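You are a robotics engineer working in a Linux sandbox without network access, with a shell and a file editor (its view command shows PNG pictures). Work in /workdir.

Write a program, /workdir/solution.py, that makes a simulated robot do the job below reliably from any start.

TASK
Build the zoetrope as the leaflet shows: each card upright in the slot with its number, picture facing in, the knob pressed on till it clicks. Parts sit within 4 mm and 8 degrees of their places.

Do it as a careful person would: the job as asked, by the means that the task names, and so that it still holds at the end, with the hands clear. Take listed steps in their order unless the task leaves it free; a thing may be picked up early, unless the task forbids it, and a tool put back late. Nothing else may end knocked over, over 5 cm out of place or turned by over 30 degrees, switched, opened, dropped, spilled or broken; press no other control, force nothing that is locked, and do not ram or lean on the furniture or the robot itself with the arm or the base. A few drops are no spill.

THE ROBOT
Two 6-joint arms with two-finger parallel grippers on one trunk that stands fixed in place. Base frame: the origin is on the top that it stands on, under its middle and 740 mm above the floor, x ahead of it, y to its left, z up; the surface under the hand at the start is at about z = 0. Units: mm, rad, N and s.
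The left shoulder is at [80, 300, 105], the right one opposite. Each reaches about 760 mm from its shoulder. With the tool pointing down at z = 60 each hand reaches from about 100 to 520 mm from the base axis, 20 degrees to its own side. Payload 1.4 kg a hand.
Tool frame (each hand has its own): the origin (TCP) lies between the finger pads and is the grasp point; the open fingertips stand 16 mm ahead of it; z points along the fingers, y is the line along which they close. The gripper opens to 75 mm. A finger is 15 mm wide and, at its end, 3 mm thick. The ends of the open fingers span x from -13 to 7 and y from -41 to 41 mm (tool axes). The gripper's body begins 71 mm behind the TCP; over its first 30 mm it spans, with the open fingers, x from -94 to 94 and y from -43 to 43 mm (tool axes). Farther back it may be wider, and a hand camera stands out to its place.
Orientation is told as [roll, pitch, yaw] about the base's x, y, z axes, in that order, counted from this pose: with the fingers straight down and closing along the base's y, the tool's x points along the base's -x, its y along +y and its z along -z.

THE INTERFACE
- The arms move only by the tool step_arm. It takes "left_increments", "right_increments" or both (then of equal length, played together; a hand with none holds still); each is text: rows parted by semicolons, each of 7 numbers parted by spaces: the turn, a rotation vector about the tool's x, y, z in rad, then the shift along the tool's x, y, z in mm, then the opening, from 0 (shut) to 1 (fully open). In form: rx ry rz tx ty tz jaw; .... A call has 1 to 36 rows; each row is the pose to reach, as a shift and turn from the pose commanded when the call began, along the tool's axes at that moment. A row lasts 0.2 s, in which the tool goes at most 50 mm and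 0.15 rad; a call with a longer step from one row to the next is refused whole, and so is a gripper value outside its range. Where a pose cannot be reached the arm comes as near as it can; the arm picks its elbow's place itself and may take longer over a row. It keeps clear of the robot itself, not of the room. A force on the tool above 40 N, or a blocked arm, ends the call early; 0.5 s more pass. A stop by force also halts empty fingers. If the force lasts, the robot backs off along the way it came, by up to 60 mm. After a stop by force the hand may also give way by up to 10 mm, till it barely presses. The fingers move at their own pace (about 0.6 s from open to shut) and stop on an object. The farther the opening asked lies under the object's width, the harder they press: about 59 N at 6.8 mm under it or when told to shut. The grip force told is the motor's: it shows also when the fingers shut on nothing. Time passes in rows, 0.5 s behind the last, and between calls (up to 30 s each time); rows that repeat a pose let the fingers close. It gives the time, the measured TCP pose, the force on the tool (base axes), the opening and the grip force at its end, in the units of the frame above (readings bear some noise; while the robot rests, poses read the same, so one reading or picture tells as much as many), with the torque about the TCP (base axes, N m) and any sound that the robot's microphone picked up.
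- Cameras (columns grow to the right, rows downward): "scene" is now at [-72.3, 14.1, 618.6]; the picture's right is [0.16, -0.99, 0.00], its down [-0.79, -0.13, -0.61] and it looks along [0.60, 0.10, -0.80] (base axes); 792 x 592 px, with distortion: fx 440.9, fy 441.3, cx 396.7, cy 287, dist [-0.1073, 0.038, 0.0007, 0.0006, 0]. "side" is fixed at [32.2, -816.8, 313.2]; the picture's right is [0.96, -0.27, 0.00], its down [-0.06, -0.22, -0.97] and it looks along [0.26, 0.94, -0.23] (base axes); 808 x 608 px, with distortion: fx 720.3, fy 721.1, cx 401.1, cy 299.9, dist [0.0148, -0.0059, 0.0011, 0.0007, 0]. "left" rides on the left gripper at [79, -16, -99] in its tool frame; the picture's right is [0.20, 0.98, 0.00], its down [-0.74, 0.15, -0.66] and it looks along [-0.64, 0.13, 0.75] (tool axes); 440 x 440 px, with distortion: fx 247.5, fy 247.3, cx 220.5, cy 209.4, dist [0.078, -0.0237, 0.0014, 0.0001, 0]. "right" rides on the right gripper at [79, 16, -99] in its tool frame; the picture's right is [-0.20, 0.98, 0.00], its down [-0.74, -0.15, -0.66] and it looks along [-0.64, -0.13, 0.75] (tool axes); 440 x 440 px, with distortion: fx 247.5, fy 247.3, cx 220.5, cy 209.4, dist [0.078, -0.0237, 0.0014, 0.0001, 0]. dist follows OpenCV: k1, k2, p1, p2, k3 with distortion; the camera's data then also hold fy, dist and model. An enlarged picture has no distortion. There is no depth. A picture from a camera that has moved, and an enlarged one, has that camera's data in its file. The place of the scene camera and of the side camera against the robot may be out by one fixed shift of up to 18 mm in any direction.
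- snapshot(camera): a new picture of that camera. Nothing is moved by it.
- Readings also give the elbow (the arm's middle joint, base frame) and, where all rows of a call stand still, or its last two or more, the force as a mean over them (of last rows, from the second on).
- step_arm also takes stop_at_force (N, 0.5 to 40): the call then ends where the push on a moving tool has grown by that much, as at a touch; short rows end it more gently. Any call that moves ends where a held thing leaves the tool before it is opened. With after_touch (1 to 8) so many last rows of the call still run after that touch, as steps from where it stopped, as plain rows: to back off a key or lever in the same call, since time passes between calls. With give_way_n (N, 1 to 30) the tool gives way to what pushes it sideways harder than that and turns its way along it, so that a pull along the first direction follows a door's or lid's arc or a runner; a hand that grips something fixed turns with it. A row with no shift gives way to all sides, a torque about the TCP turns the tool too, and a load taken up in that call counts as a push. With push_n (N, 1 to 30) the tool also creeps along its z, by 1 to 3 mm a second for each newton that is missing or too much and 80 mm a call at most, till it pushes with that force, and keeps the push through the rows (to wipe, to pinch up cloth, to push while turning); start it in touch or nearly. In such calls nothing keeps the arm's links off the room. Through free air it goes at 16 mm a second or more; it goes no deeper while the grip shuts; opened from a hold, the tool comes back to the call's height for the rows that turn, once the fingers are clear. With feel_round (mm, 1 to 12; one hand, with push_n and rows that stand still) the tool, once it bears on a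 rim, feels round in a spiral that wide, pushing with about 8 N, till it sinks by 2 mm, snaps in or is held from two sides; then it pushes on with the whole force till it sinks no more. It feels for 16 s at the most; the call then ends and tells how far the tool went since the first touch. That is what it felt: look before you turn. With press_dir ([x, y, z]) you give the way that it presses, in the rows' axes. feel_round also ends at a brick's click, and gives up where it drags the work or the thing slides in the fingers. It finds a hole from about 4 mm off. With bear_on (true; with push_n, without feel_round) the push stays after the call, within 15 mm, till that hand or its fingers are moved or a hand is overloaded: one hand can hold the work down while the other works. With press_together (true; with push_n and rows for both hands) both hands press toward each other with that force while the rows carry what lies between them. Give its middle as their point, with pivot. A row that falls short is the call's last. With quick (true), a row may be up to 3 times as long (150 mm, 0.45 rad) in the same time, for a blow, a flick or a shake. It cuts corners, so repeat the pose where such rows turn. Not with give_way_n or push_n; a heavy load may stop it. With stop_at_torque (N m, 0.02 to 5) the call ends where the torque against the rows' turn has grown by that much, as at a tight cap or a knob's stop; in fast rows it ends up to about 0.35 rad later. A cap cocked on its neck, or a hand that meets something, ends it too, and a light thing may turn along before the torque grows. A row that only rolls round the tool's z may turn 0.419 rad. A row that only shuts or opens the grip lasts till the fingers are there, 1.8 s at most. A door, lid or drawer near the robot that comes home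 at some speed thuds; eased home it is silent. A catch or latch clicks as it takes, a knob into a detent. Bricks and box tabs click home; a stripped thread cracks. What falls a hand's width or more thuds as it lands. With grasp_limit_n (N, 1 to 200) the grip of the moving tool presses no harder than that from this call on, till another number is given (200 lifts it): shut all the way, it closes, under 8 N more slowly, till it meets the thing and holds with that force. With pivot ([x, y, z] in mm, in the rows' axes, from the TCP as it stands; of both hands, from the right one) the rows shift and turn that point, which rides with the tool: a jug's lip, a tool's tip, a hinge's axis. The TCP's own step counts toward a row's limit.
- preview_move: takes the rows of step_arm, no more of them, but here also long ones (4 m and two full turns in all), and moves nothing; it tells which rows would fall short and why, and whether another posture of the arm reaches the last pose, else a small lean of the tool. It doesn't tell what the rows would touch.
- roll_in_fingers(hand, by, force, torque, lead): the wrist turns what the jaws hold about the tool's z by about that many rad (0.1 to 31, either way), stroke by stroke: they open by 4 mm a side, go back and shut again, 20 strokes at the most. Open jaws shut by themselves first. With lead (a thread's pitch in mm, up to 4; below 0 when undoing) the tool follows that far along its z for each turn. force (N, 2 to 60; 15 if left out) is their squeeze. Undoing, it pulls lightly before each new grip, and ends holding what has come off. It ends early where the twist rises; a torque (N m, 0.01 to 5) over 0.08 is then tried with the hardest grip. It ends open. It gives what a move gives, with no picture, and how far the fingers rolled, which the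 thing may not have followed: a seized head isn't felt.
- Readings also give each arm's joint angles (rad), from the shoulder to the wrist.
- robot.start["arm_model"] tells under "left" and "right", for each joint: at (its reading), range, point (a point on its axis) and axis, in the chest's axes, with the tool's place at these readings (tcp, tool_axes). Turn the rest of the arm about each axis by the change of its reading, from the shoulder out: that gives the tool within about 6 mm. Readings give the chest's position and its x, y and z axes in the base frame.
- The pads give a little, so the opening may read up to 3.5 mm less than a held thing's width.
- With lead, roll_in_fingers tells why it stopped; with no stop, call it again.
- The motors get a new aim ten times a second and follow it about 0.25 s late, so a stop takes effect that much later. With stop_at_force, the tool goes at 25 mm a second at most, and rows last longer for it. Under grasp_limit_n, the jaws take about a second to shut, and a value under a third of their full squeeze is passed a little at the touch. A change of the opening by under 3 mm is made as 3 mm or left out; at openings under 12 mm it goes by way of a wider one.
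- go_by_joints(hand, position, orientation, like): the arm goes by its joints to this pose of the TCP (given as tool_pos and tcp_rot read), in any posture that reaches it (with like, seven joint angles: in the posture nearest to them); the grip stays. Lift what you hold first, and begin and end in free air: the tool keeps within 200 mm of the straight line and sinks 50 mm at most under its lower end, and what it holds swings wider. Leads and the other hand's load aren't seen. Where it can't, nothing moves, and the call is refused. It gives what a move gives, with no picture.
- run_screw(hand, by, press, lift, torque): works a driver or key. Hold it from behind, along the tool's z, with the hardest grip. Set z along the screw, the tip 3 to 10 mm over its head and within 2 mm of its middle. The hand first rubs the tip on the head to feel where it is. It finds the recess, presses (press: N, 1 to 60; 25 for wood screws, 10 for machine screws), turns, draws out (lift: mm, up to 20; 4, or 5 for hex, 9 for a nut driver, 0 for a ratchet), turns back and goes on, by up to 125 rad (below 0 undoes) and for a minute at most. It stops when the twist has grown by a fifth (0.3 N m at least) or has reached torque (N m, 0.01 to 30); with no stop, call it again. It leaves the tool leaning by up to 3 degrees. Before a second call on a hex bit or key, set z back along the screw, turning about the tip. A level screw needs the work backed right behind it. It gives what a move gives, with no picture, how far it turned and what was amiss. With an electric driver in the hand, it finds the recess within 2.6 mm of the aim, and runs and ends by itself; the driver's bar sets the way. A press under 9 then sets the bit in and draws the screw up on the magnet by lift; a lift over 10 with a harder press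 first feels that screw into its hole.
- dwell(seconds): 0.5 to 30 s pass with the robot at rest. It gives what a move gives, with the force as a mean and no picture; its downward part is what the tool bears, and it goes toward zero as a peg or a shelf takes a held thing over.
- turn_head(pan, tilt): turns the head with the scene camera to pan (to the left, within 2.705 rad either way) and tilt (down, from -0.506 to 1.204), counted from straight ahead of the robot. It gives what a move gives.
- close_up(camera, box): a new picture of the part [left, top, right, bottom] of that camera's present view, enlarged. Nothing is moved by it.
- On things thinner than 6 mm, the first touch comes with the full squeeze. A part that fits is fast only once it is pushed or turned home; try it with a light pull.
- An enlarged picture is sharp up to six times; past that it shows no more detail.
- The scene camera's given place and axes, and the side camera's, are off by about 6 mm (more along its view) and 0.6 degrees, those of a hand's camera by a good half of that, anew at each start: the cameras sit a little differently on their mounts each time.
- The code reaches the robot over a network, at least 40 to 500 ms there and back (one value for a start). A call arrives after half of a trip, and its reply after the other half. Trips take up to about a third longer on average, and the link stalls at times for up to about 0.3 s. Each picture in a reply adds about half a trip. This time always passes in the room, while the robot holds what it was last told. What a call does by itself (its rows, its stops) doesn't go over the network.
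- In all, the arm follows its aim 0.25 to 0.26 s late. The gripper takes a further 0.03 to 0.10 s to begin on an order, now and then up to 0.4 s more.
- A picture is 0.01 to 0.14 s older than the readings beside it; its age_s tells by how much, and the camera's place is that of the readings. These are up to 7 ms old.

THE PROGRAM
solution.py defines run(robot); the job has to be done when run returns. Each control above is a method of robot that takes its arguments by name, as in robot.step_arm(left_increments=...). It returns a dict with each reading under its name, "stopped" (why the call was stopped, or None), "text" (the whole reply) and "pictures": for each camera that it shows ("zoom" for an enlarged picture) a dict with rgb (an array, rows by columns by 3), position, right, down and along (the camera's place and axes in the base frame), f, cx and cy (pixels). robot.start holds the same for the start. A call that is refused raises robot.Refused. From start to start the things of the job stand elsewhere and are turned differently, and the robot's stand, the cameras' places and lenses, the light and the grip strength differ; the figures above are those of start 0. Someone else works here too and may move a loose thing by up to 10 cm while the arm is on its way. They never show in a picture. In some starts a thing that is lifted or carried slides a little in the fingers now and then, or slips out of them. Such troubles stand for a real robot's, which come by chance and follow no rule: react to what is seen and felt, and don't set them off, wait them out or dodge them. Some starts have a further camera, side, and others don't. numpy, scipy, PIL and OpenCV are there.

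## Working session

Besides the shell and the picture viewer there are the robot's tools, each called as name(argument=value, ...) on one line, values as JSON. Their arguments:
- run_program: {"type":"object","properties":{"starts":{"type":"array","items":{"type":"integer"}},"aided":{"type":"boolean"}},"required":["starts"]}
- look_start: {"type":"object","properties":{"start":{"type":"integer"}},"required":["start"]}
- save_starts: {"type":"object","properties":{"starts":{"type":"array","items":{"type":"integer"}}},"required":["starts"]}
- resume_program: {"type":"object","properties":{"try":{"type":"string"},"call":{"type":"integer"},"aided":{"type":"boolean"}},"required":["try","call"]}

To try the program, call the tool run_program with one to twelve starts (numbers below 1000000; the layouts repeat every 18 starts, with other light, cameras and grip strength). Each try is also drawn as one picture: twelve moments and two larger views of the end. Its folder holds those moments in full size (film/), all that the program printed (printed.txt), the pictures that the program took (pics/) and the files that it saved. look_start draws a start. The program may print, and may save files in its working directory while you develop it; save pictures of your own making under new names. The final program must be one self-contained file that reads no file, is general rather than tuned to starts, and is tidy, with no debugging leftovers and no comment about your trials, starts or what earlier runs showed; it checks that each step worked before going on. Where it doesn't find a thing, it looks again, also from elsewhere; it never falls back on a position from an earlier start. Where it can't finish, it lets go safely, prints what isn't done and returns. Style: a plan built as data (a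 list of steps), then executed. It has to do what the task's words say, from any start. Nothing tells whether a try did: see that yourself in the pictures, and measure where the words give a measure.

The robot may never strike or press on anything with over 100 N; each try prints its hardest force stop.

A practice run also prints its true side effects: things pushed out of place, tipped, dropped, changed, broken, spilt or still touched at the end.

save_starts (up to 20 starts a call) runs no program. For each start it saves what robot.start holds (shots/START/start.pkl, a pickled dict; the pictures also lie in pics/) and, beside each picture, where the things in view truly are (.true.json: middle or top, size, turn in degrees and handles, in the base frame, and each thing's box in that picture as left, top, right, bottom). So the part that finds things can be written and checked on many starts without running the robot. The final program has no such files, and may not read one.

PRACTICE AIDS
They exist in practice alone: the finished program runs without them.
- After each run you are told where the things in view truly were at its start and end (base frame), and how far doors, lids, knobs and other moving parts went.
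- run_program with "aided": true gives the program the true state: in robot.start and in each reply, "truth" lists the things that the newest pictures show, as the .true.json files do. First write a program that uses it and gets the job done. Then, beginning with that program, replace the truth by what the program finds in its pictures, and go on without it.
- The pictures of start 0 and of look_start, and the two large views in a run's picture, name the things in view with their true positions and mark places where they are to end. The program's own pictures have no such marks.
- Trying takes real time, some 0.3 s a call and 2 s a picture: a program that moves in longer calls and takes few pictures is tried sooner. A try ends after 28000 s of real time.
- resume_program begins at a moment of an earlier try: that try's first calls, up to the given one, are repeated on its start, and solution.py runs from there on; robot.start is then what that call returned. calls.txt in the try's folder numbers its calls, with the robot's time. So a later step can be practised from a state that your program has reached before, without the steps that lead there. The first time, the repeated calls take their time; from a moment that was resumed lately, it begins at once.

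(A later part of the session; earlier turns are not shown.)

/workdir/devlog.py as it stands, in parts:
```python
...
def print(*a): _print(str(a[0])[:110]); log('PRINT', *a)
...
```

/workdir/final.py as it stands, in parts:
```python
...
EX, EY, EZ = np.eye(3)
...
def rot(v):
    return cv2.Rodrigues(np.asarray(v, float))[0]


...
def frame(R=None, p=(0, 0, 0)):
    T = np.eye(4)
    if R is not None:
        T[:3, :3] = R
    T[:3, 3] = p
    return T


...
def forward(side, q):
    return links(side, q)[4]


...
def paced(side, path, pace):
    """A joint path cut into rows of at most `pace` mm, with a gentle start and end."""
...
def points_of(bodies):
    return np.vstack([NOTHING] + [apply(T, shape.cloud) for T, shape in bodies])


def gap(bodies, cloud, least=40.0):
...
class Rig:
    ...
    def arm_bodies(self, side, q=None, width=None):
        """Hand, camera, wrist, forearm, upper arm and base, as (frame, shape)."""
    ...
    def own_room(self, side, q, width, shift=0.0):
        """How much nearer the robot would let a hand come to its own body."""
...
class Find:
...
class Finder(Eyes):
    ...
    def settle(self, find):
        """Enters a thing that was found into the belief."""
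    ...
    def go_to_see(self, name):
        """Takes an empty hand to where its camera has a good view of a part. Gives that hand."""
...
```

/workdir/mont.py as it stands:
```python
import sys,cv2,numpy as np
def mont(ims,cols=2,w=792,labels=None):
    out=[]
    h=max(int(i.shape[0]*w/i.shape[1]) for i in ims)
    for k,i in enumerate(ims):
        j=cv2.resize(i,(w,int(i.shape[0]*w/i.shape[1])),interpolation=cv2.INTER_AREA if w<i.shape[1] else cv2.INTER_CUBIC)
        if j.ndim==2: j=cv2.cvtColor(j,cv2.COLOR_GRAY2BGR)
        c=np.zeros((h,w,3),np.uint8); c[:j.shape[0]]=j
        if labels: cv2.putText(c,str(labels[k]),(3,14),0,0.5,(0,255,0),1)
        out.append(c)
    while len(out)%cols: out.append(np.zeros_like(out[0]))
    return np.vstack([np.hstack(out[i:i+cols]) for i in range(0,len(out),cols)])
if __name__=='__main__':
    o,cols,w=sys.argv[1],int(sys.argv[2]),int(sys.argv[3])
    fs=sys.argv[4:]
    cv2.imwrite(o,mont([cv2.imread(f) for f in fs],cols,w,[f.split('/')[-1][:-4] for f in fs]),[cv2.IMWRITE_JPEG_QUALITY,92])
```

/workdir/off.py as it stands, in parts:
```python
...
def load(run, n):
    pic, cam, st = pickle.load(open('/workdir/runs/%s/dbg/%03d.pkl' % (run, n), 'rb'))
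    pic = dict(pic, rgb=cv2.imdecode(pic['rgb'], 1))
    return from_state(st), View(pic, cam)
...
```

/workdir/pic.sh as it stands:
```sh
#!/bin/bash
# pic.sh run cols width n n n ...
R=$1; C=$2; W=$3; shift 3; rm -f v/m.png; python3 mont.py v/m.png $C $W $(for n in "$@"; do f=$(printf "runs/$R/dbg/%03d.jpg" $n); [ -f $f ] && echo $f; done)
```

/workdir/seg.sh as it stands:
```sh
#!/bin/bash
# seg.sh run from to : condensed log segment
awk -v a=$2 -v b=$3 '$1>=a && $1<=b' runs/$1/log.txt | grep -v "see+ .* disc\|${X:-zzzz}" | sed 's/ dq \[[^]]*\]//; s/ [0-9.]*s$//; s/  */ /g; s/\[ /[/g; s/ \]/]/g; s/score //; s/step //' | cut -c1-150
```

View /workdir/v/m.png

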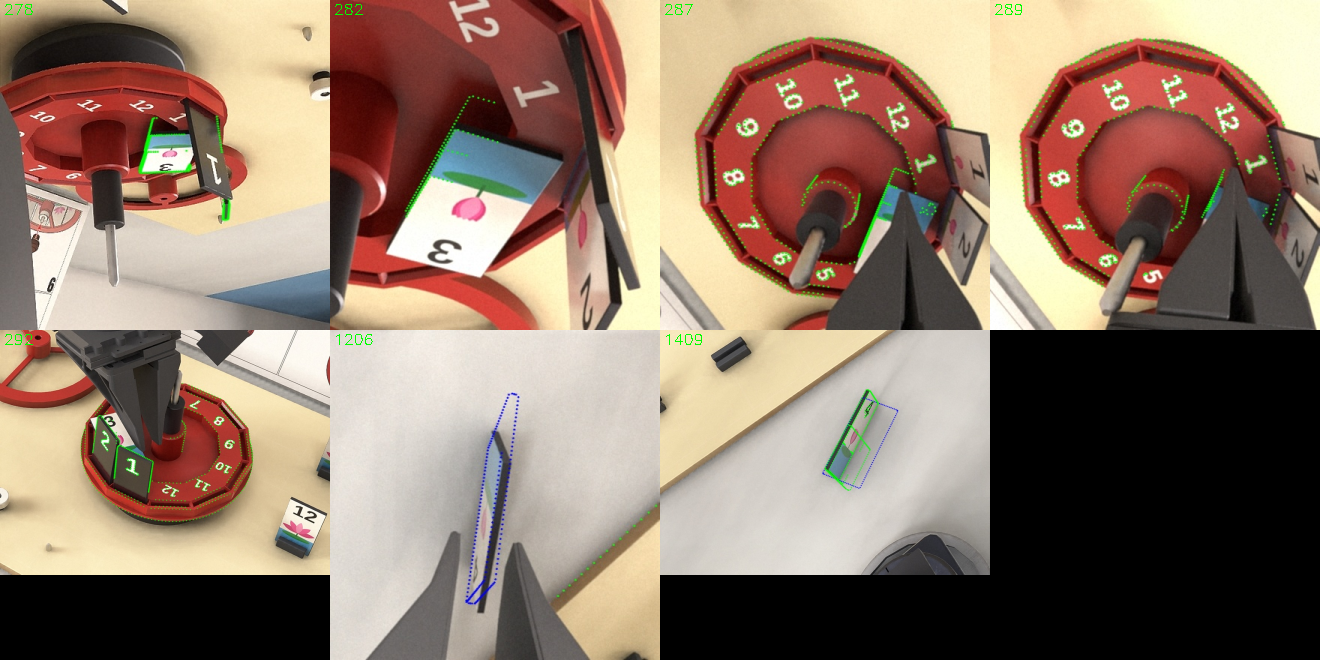

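```bash
cd /workdir && ./seg.sh 023_start0 943 959 | grep -v "see+" | cut -c1-120; ./pic.sh 023_start0 4 330 949 950 952 953 1003 1004 1025 1026
```

```text
943 drive left by [0.2 0.2 30.] short [-0.8 -1.2 0.4] F [0.7, -0.5, -3.9] w 24.8
944 see left ring 0.87/0.87 n 294 sur 1.9 [0.4 1.4 0.] [0.1 -0. -0.1]
944 in hand [0.3 0.7 -0.1] r[0. -0.1 -0.3]
945 drive left by [-74.9 -190.6 133.4] short [-0.4 1.4 -1.1] F [3.7, -3.7, 2.3] w 24.8
946 see left stand 0.78/0.35 n 37 sur 2.5 [-3.5 -3.5 -0.2] [-0.1 0.1 -0.]
946 see left sleeve nothing
946 see left ring 0.83/0.78 n 294 sur 0.0 [0. -0. -0.] [0. 0.1 0.]
947 see right stand 0.57/0.48 n 141 sur 8.9 [3.1 3.6 -4.6] [0.5 0.8 -0.2]
947 see right sleeve 0.55/0.58 n 117 sur 25.7 [-1. -0. 2.2] [-0.6 -0.4 -0.3]
947 see right ring 0.85/0.81 n 304 sur 20.8 [-5.7 -4.7 2.5] [0.1 -0.8 0.1]
947 rel ring [2.9 1.2 161.3] r[-0.7 -0.3 0.] 0.48
948 drive left by [-3.1 -2. -23.5] short [0. 0.6 -0.7] F [4.4, -2.9, 3.0] w 24.8
949 see left stand 0.90/0.90 n 27 sur 1.3 [-0.4 -0.6 0.] [0.2 -0.1 -0.]
949 see left sleeve 0.61/0.58 n 74 sur 10.3 [1. 1.6 0.2] [0.7 0.3 0.1]
949 see left ring 0.83/0.77 n 294 sur 0.2 [0. 0. 0.] [0.1 -0. -0.]
950 see right stand 0.49/0.42 n 50 sur 0.7 [0.6 0.5 -0.2] [-0. -0.1 0.]
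950 see right sleeve 0.60/0.63 n 97 sur 4.6 [4.9 4.5 -2.8] [0.1 -0.3 -0.1]
950 see right ring 0.81/0.78 n 304 sur 14.9 [-2.7 -3.1 1.3] [-0. 0. -0.]
950 rel ring [0.7 -0.4 137.7] r[-0.7 0.2 0.] 0.35
951 drive left by [-0.9 -0.2 -13.] short [-0.7 0.9 -8.] F [-2.2, 1.8, 6.9] w 24.8
952 see left stand 0.93/0.93 n 23 sur 0.9 [-0.6 -0.8 0.] [-0.1 0.1 0.]
952 see left sleeve 0.63/0.61 n 73 sur 7.2 [-0.3 1. -1.5] [0.8 0.2 0.]
952 see left ring 0.83/0.78 n 294 sur 0.4 [-0. 0.1 0.] [0.1 -0.1 -0.]
953 see right stand 0.53/0.45 n 52 sur 1.8 [0.9 0.8 -0.4] [0.1 0. 0.]
953 see right sleeve 0.52/0.48 n 50 sur 15.0 [9.1 7.9 -5.2] [-0.3 -0.3 0.1]
953 see right ring 0.83/0.79 n 299 sur 13.5 [-3. -1.9 1.8] [-0.2 -0. -0.]
953 rel ring [1.6 -1.1 134.4] r[-0.9 -1.2 0.] 0.32
954 drive left by [-1. 0.7 3.4] short [-1.9 -1.2 -0.4] F [-4.4, 2.8, -3.5] w 24.8
955 see left stand 0.89/0.89 n 28 sur 5.2 [0.6 0.9 -0.] [-0.2 0.2 0.]
955 see left sleeve 0.61/0.57 n 74 sur 2.8 [0.2 0.4 0.5] [0.2 0.2 -0.]
955 see left ring 0.85/0.80 n 294 sur 0.5 [-0. 0.1 0.] [0.1 -0. -0.]
956 see right stand 0.44/0.28 n 48 sur 1.3 [0.8 0.7 -0.4] [0.1 -0. 0.]
956 see right sleeve 0.58/0.59 n 88 sur 5.2 [5.3 4.6 -3.1] [-0.1 -0.3 0.1]
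956 see right ring 0.83/0.80 n 300 sur 9.8 [-2.4 -2.1 1.] [0.1 0. -0.]
956 rel ring [0.4 -0.2 137.6] r[-0.2 0. 0.] 0.30
957 drive left by [-0.6 -0.1 -12.8] short [0.3 1.3 -7.5] F [-5.6, 5.3, 15.7] w 24.8
958 see left stand 0.93/0.93 n 22 sur 1.9 [-0.7 -0.9 0.] [-0. 0. -0.]
958 see left sleeve 0.61/0.57 n 75 sur 7.6 [-0.5 0.9 -1.8] [0.6 0.1 -0.]
958 see left ring 0.84/0.79 n 294 sur 1.0 [-0. 0.1 0.] [0.2 -0. -0.]
959 see right stand 0.64/0.62 n 50 sur 4.1 [0.7 0.3 -0.2] [-0.2 -0.3 -0.]
959 see right sleeve 0.49/0.46 n 49 sur 17.1 [9.9 8.5 -5.7] [-0.3 -0.2 0.2]
959 see right ring 0.83/0.77 n 299 sur 10.8 [-2.4 -1.3 1.7] [-0.3 0.1 0.]
959 rel ring [1.2 -1.1 134.1] r[-0.8 -0.9 0.] 0.29
```

View /workdir/v/m.png

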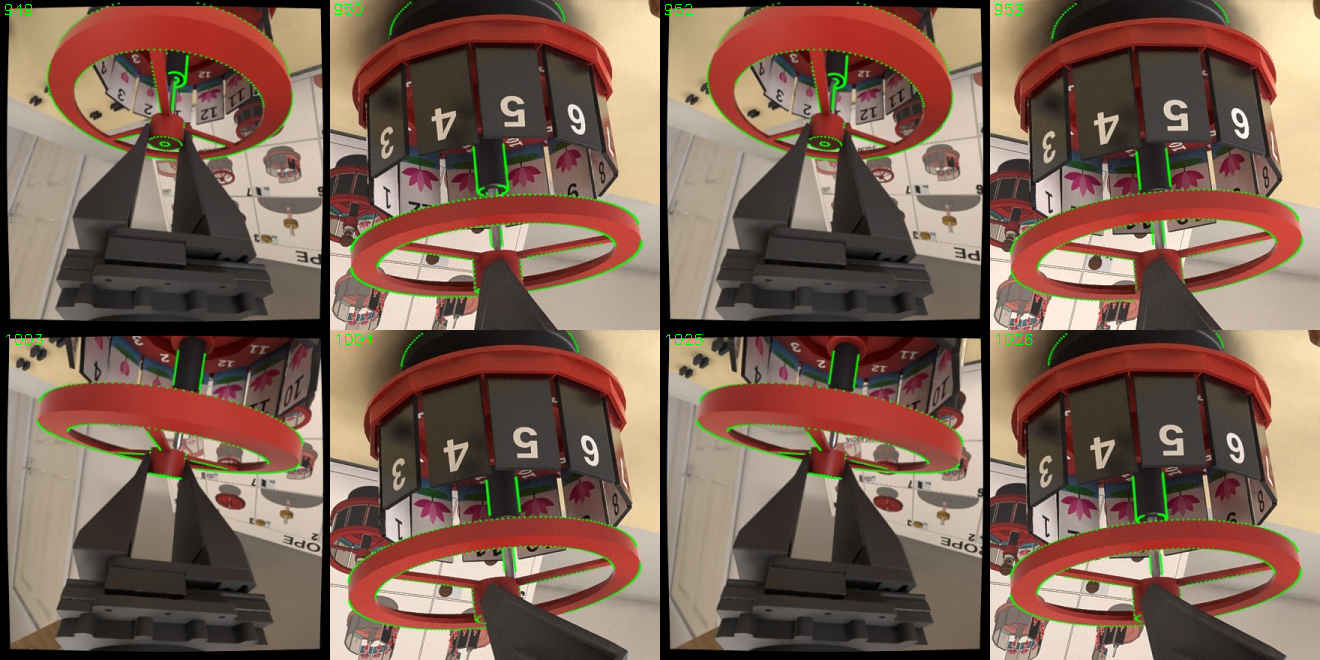

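```bash
cd /workdir && cat src/e_belief.py; sed -n 1,54p src/b_view.py | grep -n "CUES\|NONE" ; cat fall.py
```

```text
# ---------------------------------------------------------------- what is known of where things are

def doubt_of(turn, shift):
    """A pose's covariance from the deviations of its turn (rad) and shift (mm), each one number or three."""
    return np.diag(np.concatenate([np.broadcast_to(turn, 3), np.broadcast_to(shift, 3)]).astype(float) ** 2)


class Belief:
    """A tree of frames with one joint covariance of their errors (a Kalman filter).

    An arm is the chain foot, joints (with unknown offsets), wrist, hand. The hand's own link stands for play, and is
    forgotten as the arm moves.
    """
    PLAY, DRIFT = doubt_of(0.004, 0.7), doubt_of(0.007, 2.5)

    def __init__(self):
        self.parent, self.place, self.rows, self.shape = {}, {}, {}, {}
        self.joints, self.offsets = {}, {}
        self.P = np.zeros((0, 0))

    def put(self, name, parent, T, doubt=doubt_of(0, 0), shape=None):
        if name not in self.rows:
            self.rows[name] = slice(len(self.P), len(self.P) + 6)
            self.P = np.pad(self.P, (0, 6))
        self.P[self.rows[name]] = self.P[:, self.rows[name]] = 0
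        self.parent[name], self.place[name] = parent, T
        self.loosen(name, doubt)
        if shape:
            self.shape[name] = shape

    def put_arm(self, side, q, mount):
        self.joints[side], self.offsets[side] = q, np.zeros(6)
        self.put(side + " foot", None, frame(None, FOOT[side]), doubt_of(0.008, 3))
        self.put(side + " joints", side + " foot", None, doubt_of(0.02, 0.03))
        self.put(side + " wrist", side + " joints", frame(), doubt_of(0.03, 6))
        self.put(side, side + " wrist", frame(), self.PLAY)
        self.put(side + " camera", side, mount, doubt_of(0.005, (2.5, 2.5, 4.5)))

    def loosen(self, name, doubt):
        self.P[self.rows[name], self.rows[name]] += doubt

    def shift(self, name, move, doubt=0):
        """Moves a frame along its own axes."""
        rows, A = self.rows[name], adjoint(inv(move))
        self.place[name] = self.place[name] @ move
        self.P[rows] = A @ self.P[rows]
        self.P[:, rows] = self.P[:, rows] @ A.T
        self.loosen(name, doubt)

    def moved(self, side, q):
        way, self.joints[side] = norm(q - self.joints[side]), q
        kept = math.exp(-way / 0.12)
        self.P[self.rows[side]] *= kept
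        self.P[:, self.rows[side]] *= kept
        self.place[side] = blend(frame(), self.place[side], kept)
        self.loosen(side, self.PLAY * (1 - kept ** 2))
        self.loosen(side + " wrist", self.DRIFT * min(way, 1.5) * min(3 * way, 1))

    def link(self, name):
        if self.place[name] is not None:
            return self.place[name]
        side = name.split()[0]
        return frame(None, -FOOT[side]) @ forward(side, self.joints[side] + self.offsets[side])

    def at(self, name):
        return frame() if name is None else self.at(self.parent[name]) @ self.link(name)

    def rates(self, name):
        """How a frame moves, in its own axes, with each error of the state."""
        if name is None:
            return np.zeros((6, len(self.P)))
        J, own = adjoint(inv(self.link(name))) @ self.rates(self.parent[name]), np.eye(6)
        if self.place[name] is None:
            side = name.split()[0]
            q = self.joints[side] + self.offsets[side]
            steps = [inv(forward(side, q)) @ forward(side, q + 1e-5 * axis) for axis in own]
            own = np.array([[S[2, 1], S[0, 2], S[1, 0], *S[:3, 3]] for S in steps]).T / 1e-5
        J[:, self.rows[name]] += own
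        return J

    def between(self, base, name):
        T = inv(self.at(base)) @ self.at(name)
        return T, self.rates(name) - adjoint(inv(T)) @ self.rates(base)

    def deviation(self, base, name):
        """How far (mm) a frame's origin may well be from where it is thought to be against another."""
        J = self.between(base, name)[1][3:]
        return math.sqrt(max(np.linalg.eigvalsh(J @ self.P @ J.T)[-1], 0))

    def attach(self, name, parent):
        self.place[name], J = self.between(parent, name)
        self.parent[name] = parent
        self.P[self.rows[name]] = J @ self.P
        self.P[:, self.rows[name]] = self.P @ J.T

    def learn(self, J, information, pull, noise):
        gain = self.P @ J.T @ np.linalg.inv(np.eye(6) + information @ (J @ self.P @ J.T + noise))
        self.P = self.P - gain @ information @ (J @ self.P)
        self.P = (self.P + self.P.T) / 2
        change = gain @ pull
        for name, rows in self.rows.items():
            if self.place[name] is None:
                self.offsets[name.split()[0]] += change[rows]
            else:
                self.place[name] = self.place[name] @ twisted(change[rows])

    def joints_for(self, side, T):
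        """The joint readings at which a hand truly is at T, or None."""
        tool = self.place[side + " wrist"] @ self.place[side]
        q = inverse(side, frame(None, FOOT[side]) @ inv(self.place[side + " foot"]) @ T @ inv(tool))
        return None if q is None else q - self.offsets[side]
6:NONE, ANY, DARK, SLATE, RED, GOLD, WHITE, BUFF = range(8)
7:CUES = {DARK: (-0.4, -0.4, -0.2), SLATE: (-1.5, 0.6, 0.0), RED: (0.8, -1.2, 0.0), GOLD: (0.6, 0.0, -1.1),
# random resting poses of a fallen card
from off import *
from scipy.optimize import linprog
G = block([0], np.linspace(-16, 16, 12), np.linspace(-31, 31, 22))[:, 1:]
def height(s, X, name):
    h = s.floor(X).astype(float); tall = False
    for n, shape in s.belief.shape.items():
        if n in (name, 'board', 'leaflet', 'disc', 'sleeve', 'collar') or s.belief.parent[n] == 'disc': continue
        Y = apply(inv(s.at(n)), X)
        if n == 'stand':
            r = np.hypot(Y[:, 0], Y[:, 1]); h = np.maximum(h, np.where(r < 55, s.at(n)[2, 3] + 8 + (54 - r) * 0.19, 0)); tall |= (r < 30).any()
        elif shape is HOLDER: h = np.maximum(h, np.where((np.abs(Y[:, :2]) < (6, 13)).all(1), s.at(n)[2, 3] + 10, 0))
        elif n in CARDS: tall |= (np.abs(Y[:, :2]) < (3, 17)).all(1).any()
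    return None if tall else h
def sample_pose(s, name, rng):
    a, b = s.at(name)[:3, 3], s.at('stand')[:3, 3]
    while True:
        p = a + (b - a) * rng.uniform(0, 0.8) + rng.normal(0, 30, 3); yaw = rng.uniform(0, 6.28); R2 = rot(EZ * yaw)
        X = p + np.insert(G, 2, 0, axis=1) @ R2.T; h = height(s, X, name)
        if h is None: continue
        r = linprog([1, 0, 0], A_ub=-np.insert(G, 0, 1, axis=1), b_ub=-h, bounds=[(None, None)] * 3).x
        n = unit([-r[1], -r[2], 1]); z = unit([0, 1, r[2]]); x = n * rng.choice([-1, 1]); R = R2 @ np.array([x, np.cross(z, x), z]).T
        T = frame(R, np.array([p[0], p[1], r[0] + 1.5 / n[2]]) - R[:, 2] * 31)
        low = apply(T, PARTS[name].shape.cloud)[:, 2].min() - s.floor(p)
        if 0.3 < low < 8: T = frame(None, R2 @ unit([r[1], r[2], r[1] ** 2 + r[2] ** 2]) * -low / max(math.sqrt(1 - n[2] ** 2), .3)) @ T
        return T
def cases(specs, count, seed=0):
    rng = np.random.default_rng(seed)
    for run, k in specs:
        for _ in range(count):
            s = from_state(pickle.load(open(f'runs/{run}/state_{k}.pkl', 'rb'))); name = CARDS[k - 7]
            T = sample_pose(s, name, rng); s.belief.place[name] = inv(s.at('board')) @ T
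            yield s, name, k
if __name__ == '__main__':
    bad = 0; out = []
    for s, name, k in cases([('020_start45', k) for k in (7, 8, 10, 13, 16)], int(sys.argv[1]), int(sys.argv[2])):
        t = time.time(); g = s.choose_any(name); d = (not g or g.cost > 17) and s.choose_drag(name); T = s.at(name)
        out.append(g.cost if g else 99)
        if not g or g.cost > 16: print(k, apply(T, (0, 0, 31)), 'roll %.0f pitch %.0f yaw %.0f' % (math.degrees(math.asin(T[2, 1])), math.degrees(math.asin(T[2, 2])), math.degrees(bearing(T[:3, 2]))), g and round(g.cost), d and (round(d.cost), (d.goal - T)[:2, 3].round().tolist()), '%.1fs' % (time.time() - t))
    out = np.array(out); print('none', (out == 99).mean(), '>16', (out > 16).mean(), np.median(out))
```

```bash
cd /workdir && cat > t66.py <<'EOF'
from off import *
def near(run, n):
    ns = sorted(int(os.path.basename(f)[:-4]) for f in glob.glob(f'runs/{run}/dbg/*.pkl')); return min(k for k in ns if k >= n)
np.set_printoptions(precision=2)
for run, n in (('023_start13', 957), ('023_start13', 367), ('023_start10', 1239), ('023_start10', 1304), ('023_start10', 1368)):
    k = near(run, n); s, v = load(run, k); L, R = s.arm_bodies('left'), s.arm_bodies('right')
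    print(run, n, k, s.belief.joints); print(np.array([[min(gap([a], points_of([b]), 200), gap([b], points_of([a]), 200)) for b in R] for a in L[:4]]).round())
s, v = load('023_start10', 1774); s.settle(Find(1, 'knob', frame(rot(EY * .4), (145, 343, 0)), v))
def drive(side, path, **k):
    for q in paced(side, [s.belief.joints[side], *path], 34): print(side, q, forward(side, q)[:3, 3], round(s.own_room(side, q, 75)))
s.drive = drive; s.go_to_see('knob')
EOF
python3 t66.py
```

```text
023_start13 957 958 {'left': array([-1.61,  0.65,  1.15,  1.31, -0.04, -0.99]), 'right': array([-1.32, -0.29,  1.6 ,  1.2 , -0.02,  0.03])}
[[200. 144. 200.  70.  45.  47.]
 [200. 200. 200. 115.  83. 107.]
 [200. 200. 200.  43.  35.  75.]
 [200. 200. 200.  33.  32. 107.]]
023_start13 367 371 {'left': array([ 1.27, -0.15,  1.32,  1.52,  0.33, -0.03]), 'right': array([ 0.25, -0.29,  1.87,  1.37,  0.38,  1.2 ])}
[[200 200 200 200 200 200]
 [200 200 200 200 200 200]
 [200 200 200 200 200 200]
 [200 200 200 200 200 200]]
023_start10 1239 1240 {'left': array([-1.09, -0.05,  1.66,  1.04, -0.07,  0.02]), 'right': array([ 1.49, -0.43,  1.96,  1.29, -0.1 ,  1.43])}
[[ -9.  27.  28.  52. 170. 174.]
 [ 73. 130. 128. 122. 200. 200.]
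 [ 48. 103.  91.  84. 200. 200.]
 [ 75. 119.  88.  98. 200. 200.]]
023_start10 1304 1305 {'left': array([-1.1 , -0.04,  1.65,  1.07, -0.09,  0.03]), 'right': array([ 1.48, -0.43,  1.97,  1.3 , -0.1 ,  1.42])}
[[ -2.  29.  26.  49. 164. 175.]
 [ 72. 128. 126. 120. 200. 200.]
 [ 47. 105.  91.  86. 200. 200.]
 [ 82. 122.  91.  97. 200. 200.]]
023_start10 1368 1369 {'left': array([-1.11, -0.06,  1.65,  1.07, -0.09,  0.02]), 'right': array([ 1.48, -0.43,  1.96,  1.3 , -0.1 ,  1.43])}
[[ -0.  33.  23.  45. 164. 176.]
 [ 74. 129. 126. 123. 200. 200.]
 [ 49. 105.  91.  89. 200. 200.]
 [ 78. 121.  90. 102. 200. 200.]]
left [ 0.59 -0.43  1.97  1.44  0.03 -1.4 ] [186.34 441.86 173.99] 78
left [ 0.7  -0.48  2.05  1.44  0.01 -1.47] [159.99 444.28 160.77] 66
left [ 0.82 -0.53  2.13  1.45 -0.01 -1.55] [134.18 442.47 146.41] 46
left [ 0.94 -0.58  2.21  1.45 -0.02 -1.63] [109.75 436.45 130.86] 25
left [ 1.07 -0.64  2.3   1.46 -0.04 -1.71] [ 87.59 426.38 114.08] 3
left [ 1.2  -0.7   2.38  1.46 -0.06 -1.8 ] [ 68.6  412.66  96.02] -19
left [ 1.27 -0.73  2.43  1.47 -0.07 -1.84] [ 60.57 404.64  86.52] -30
```

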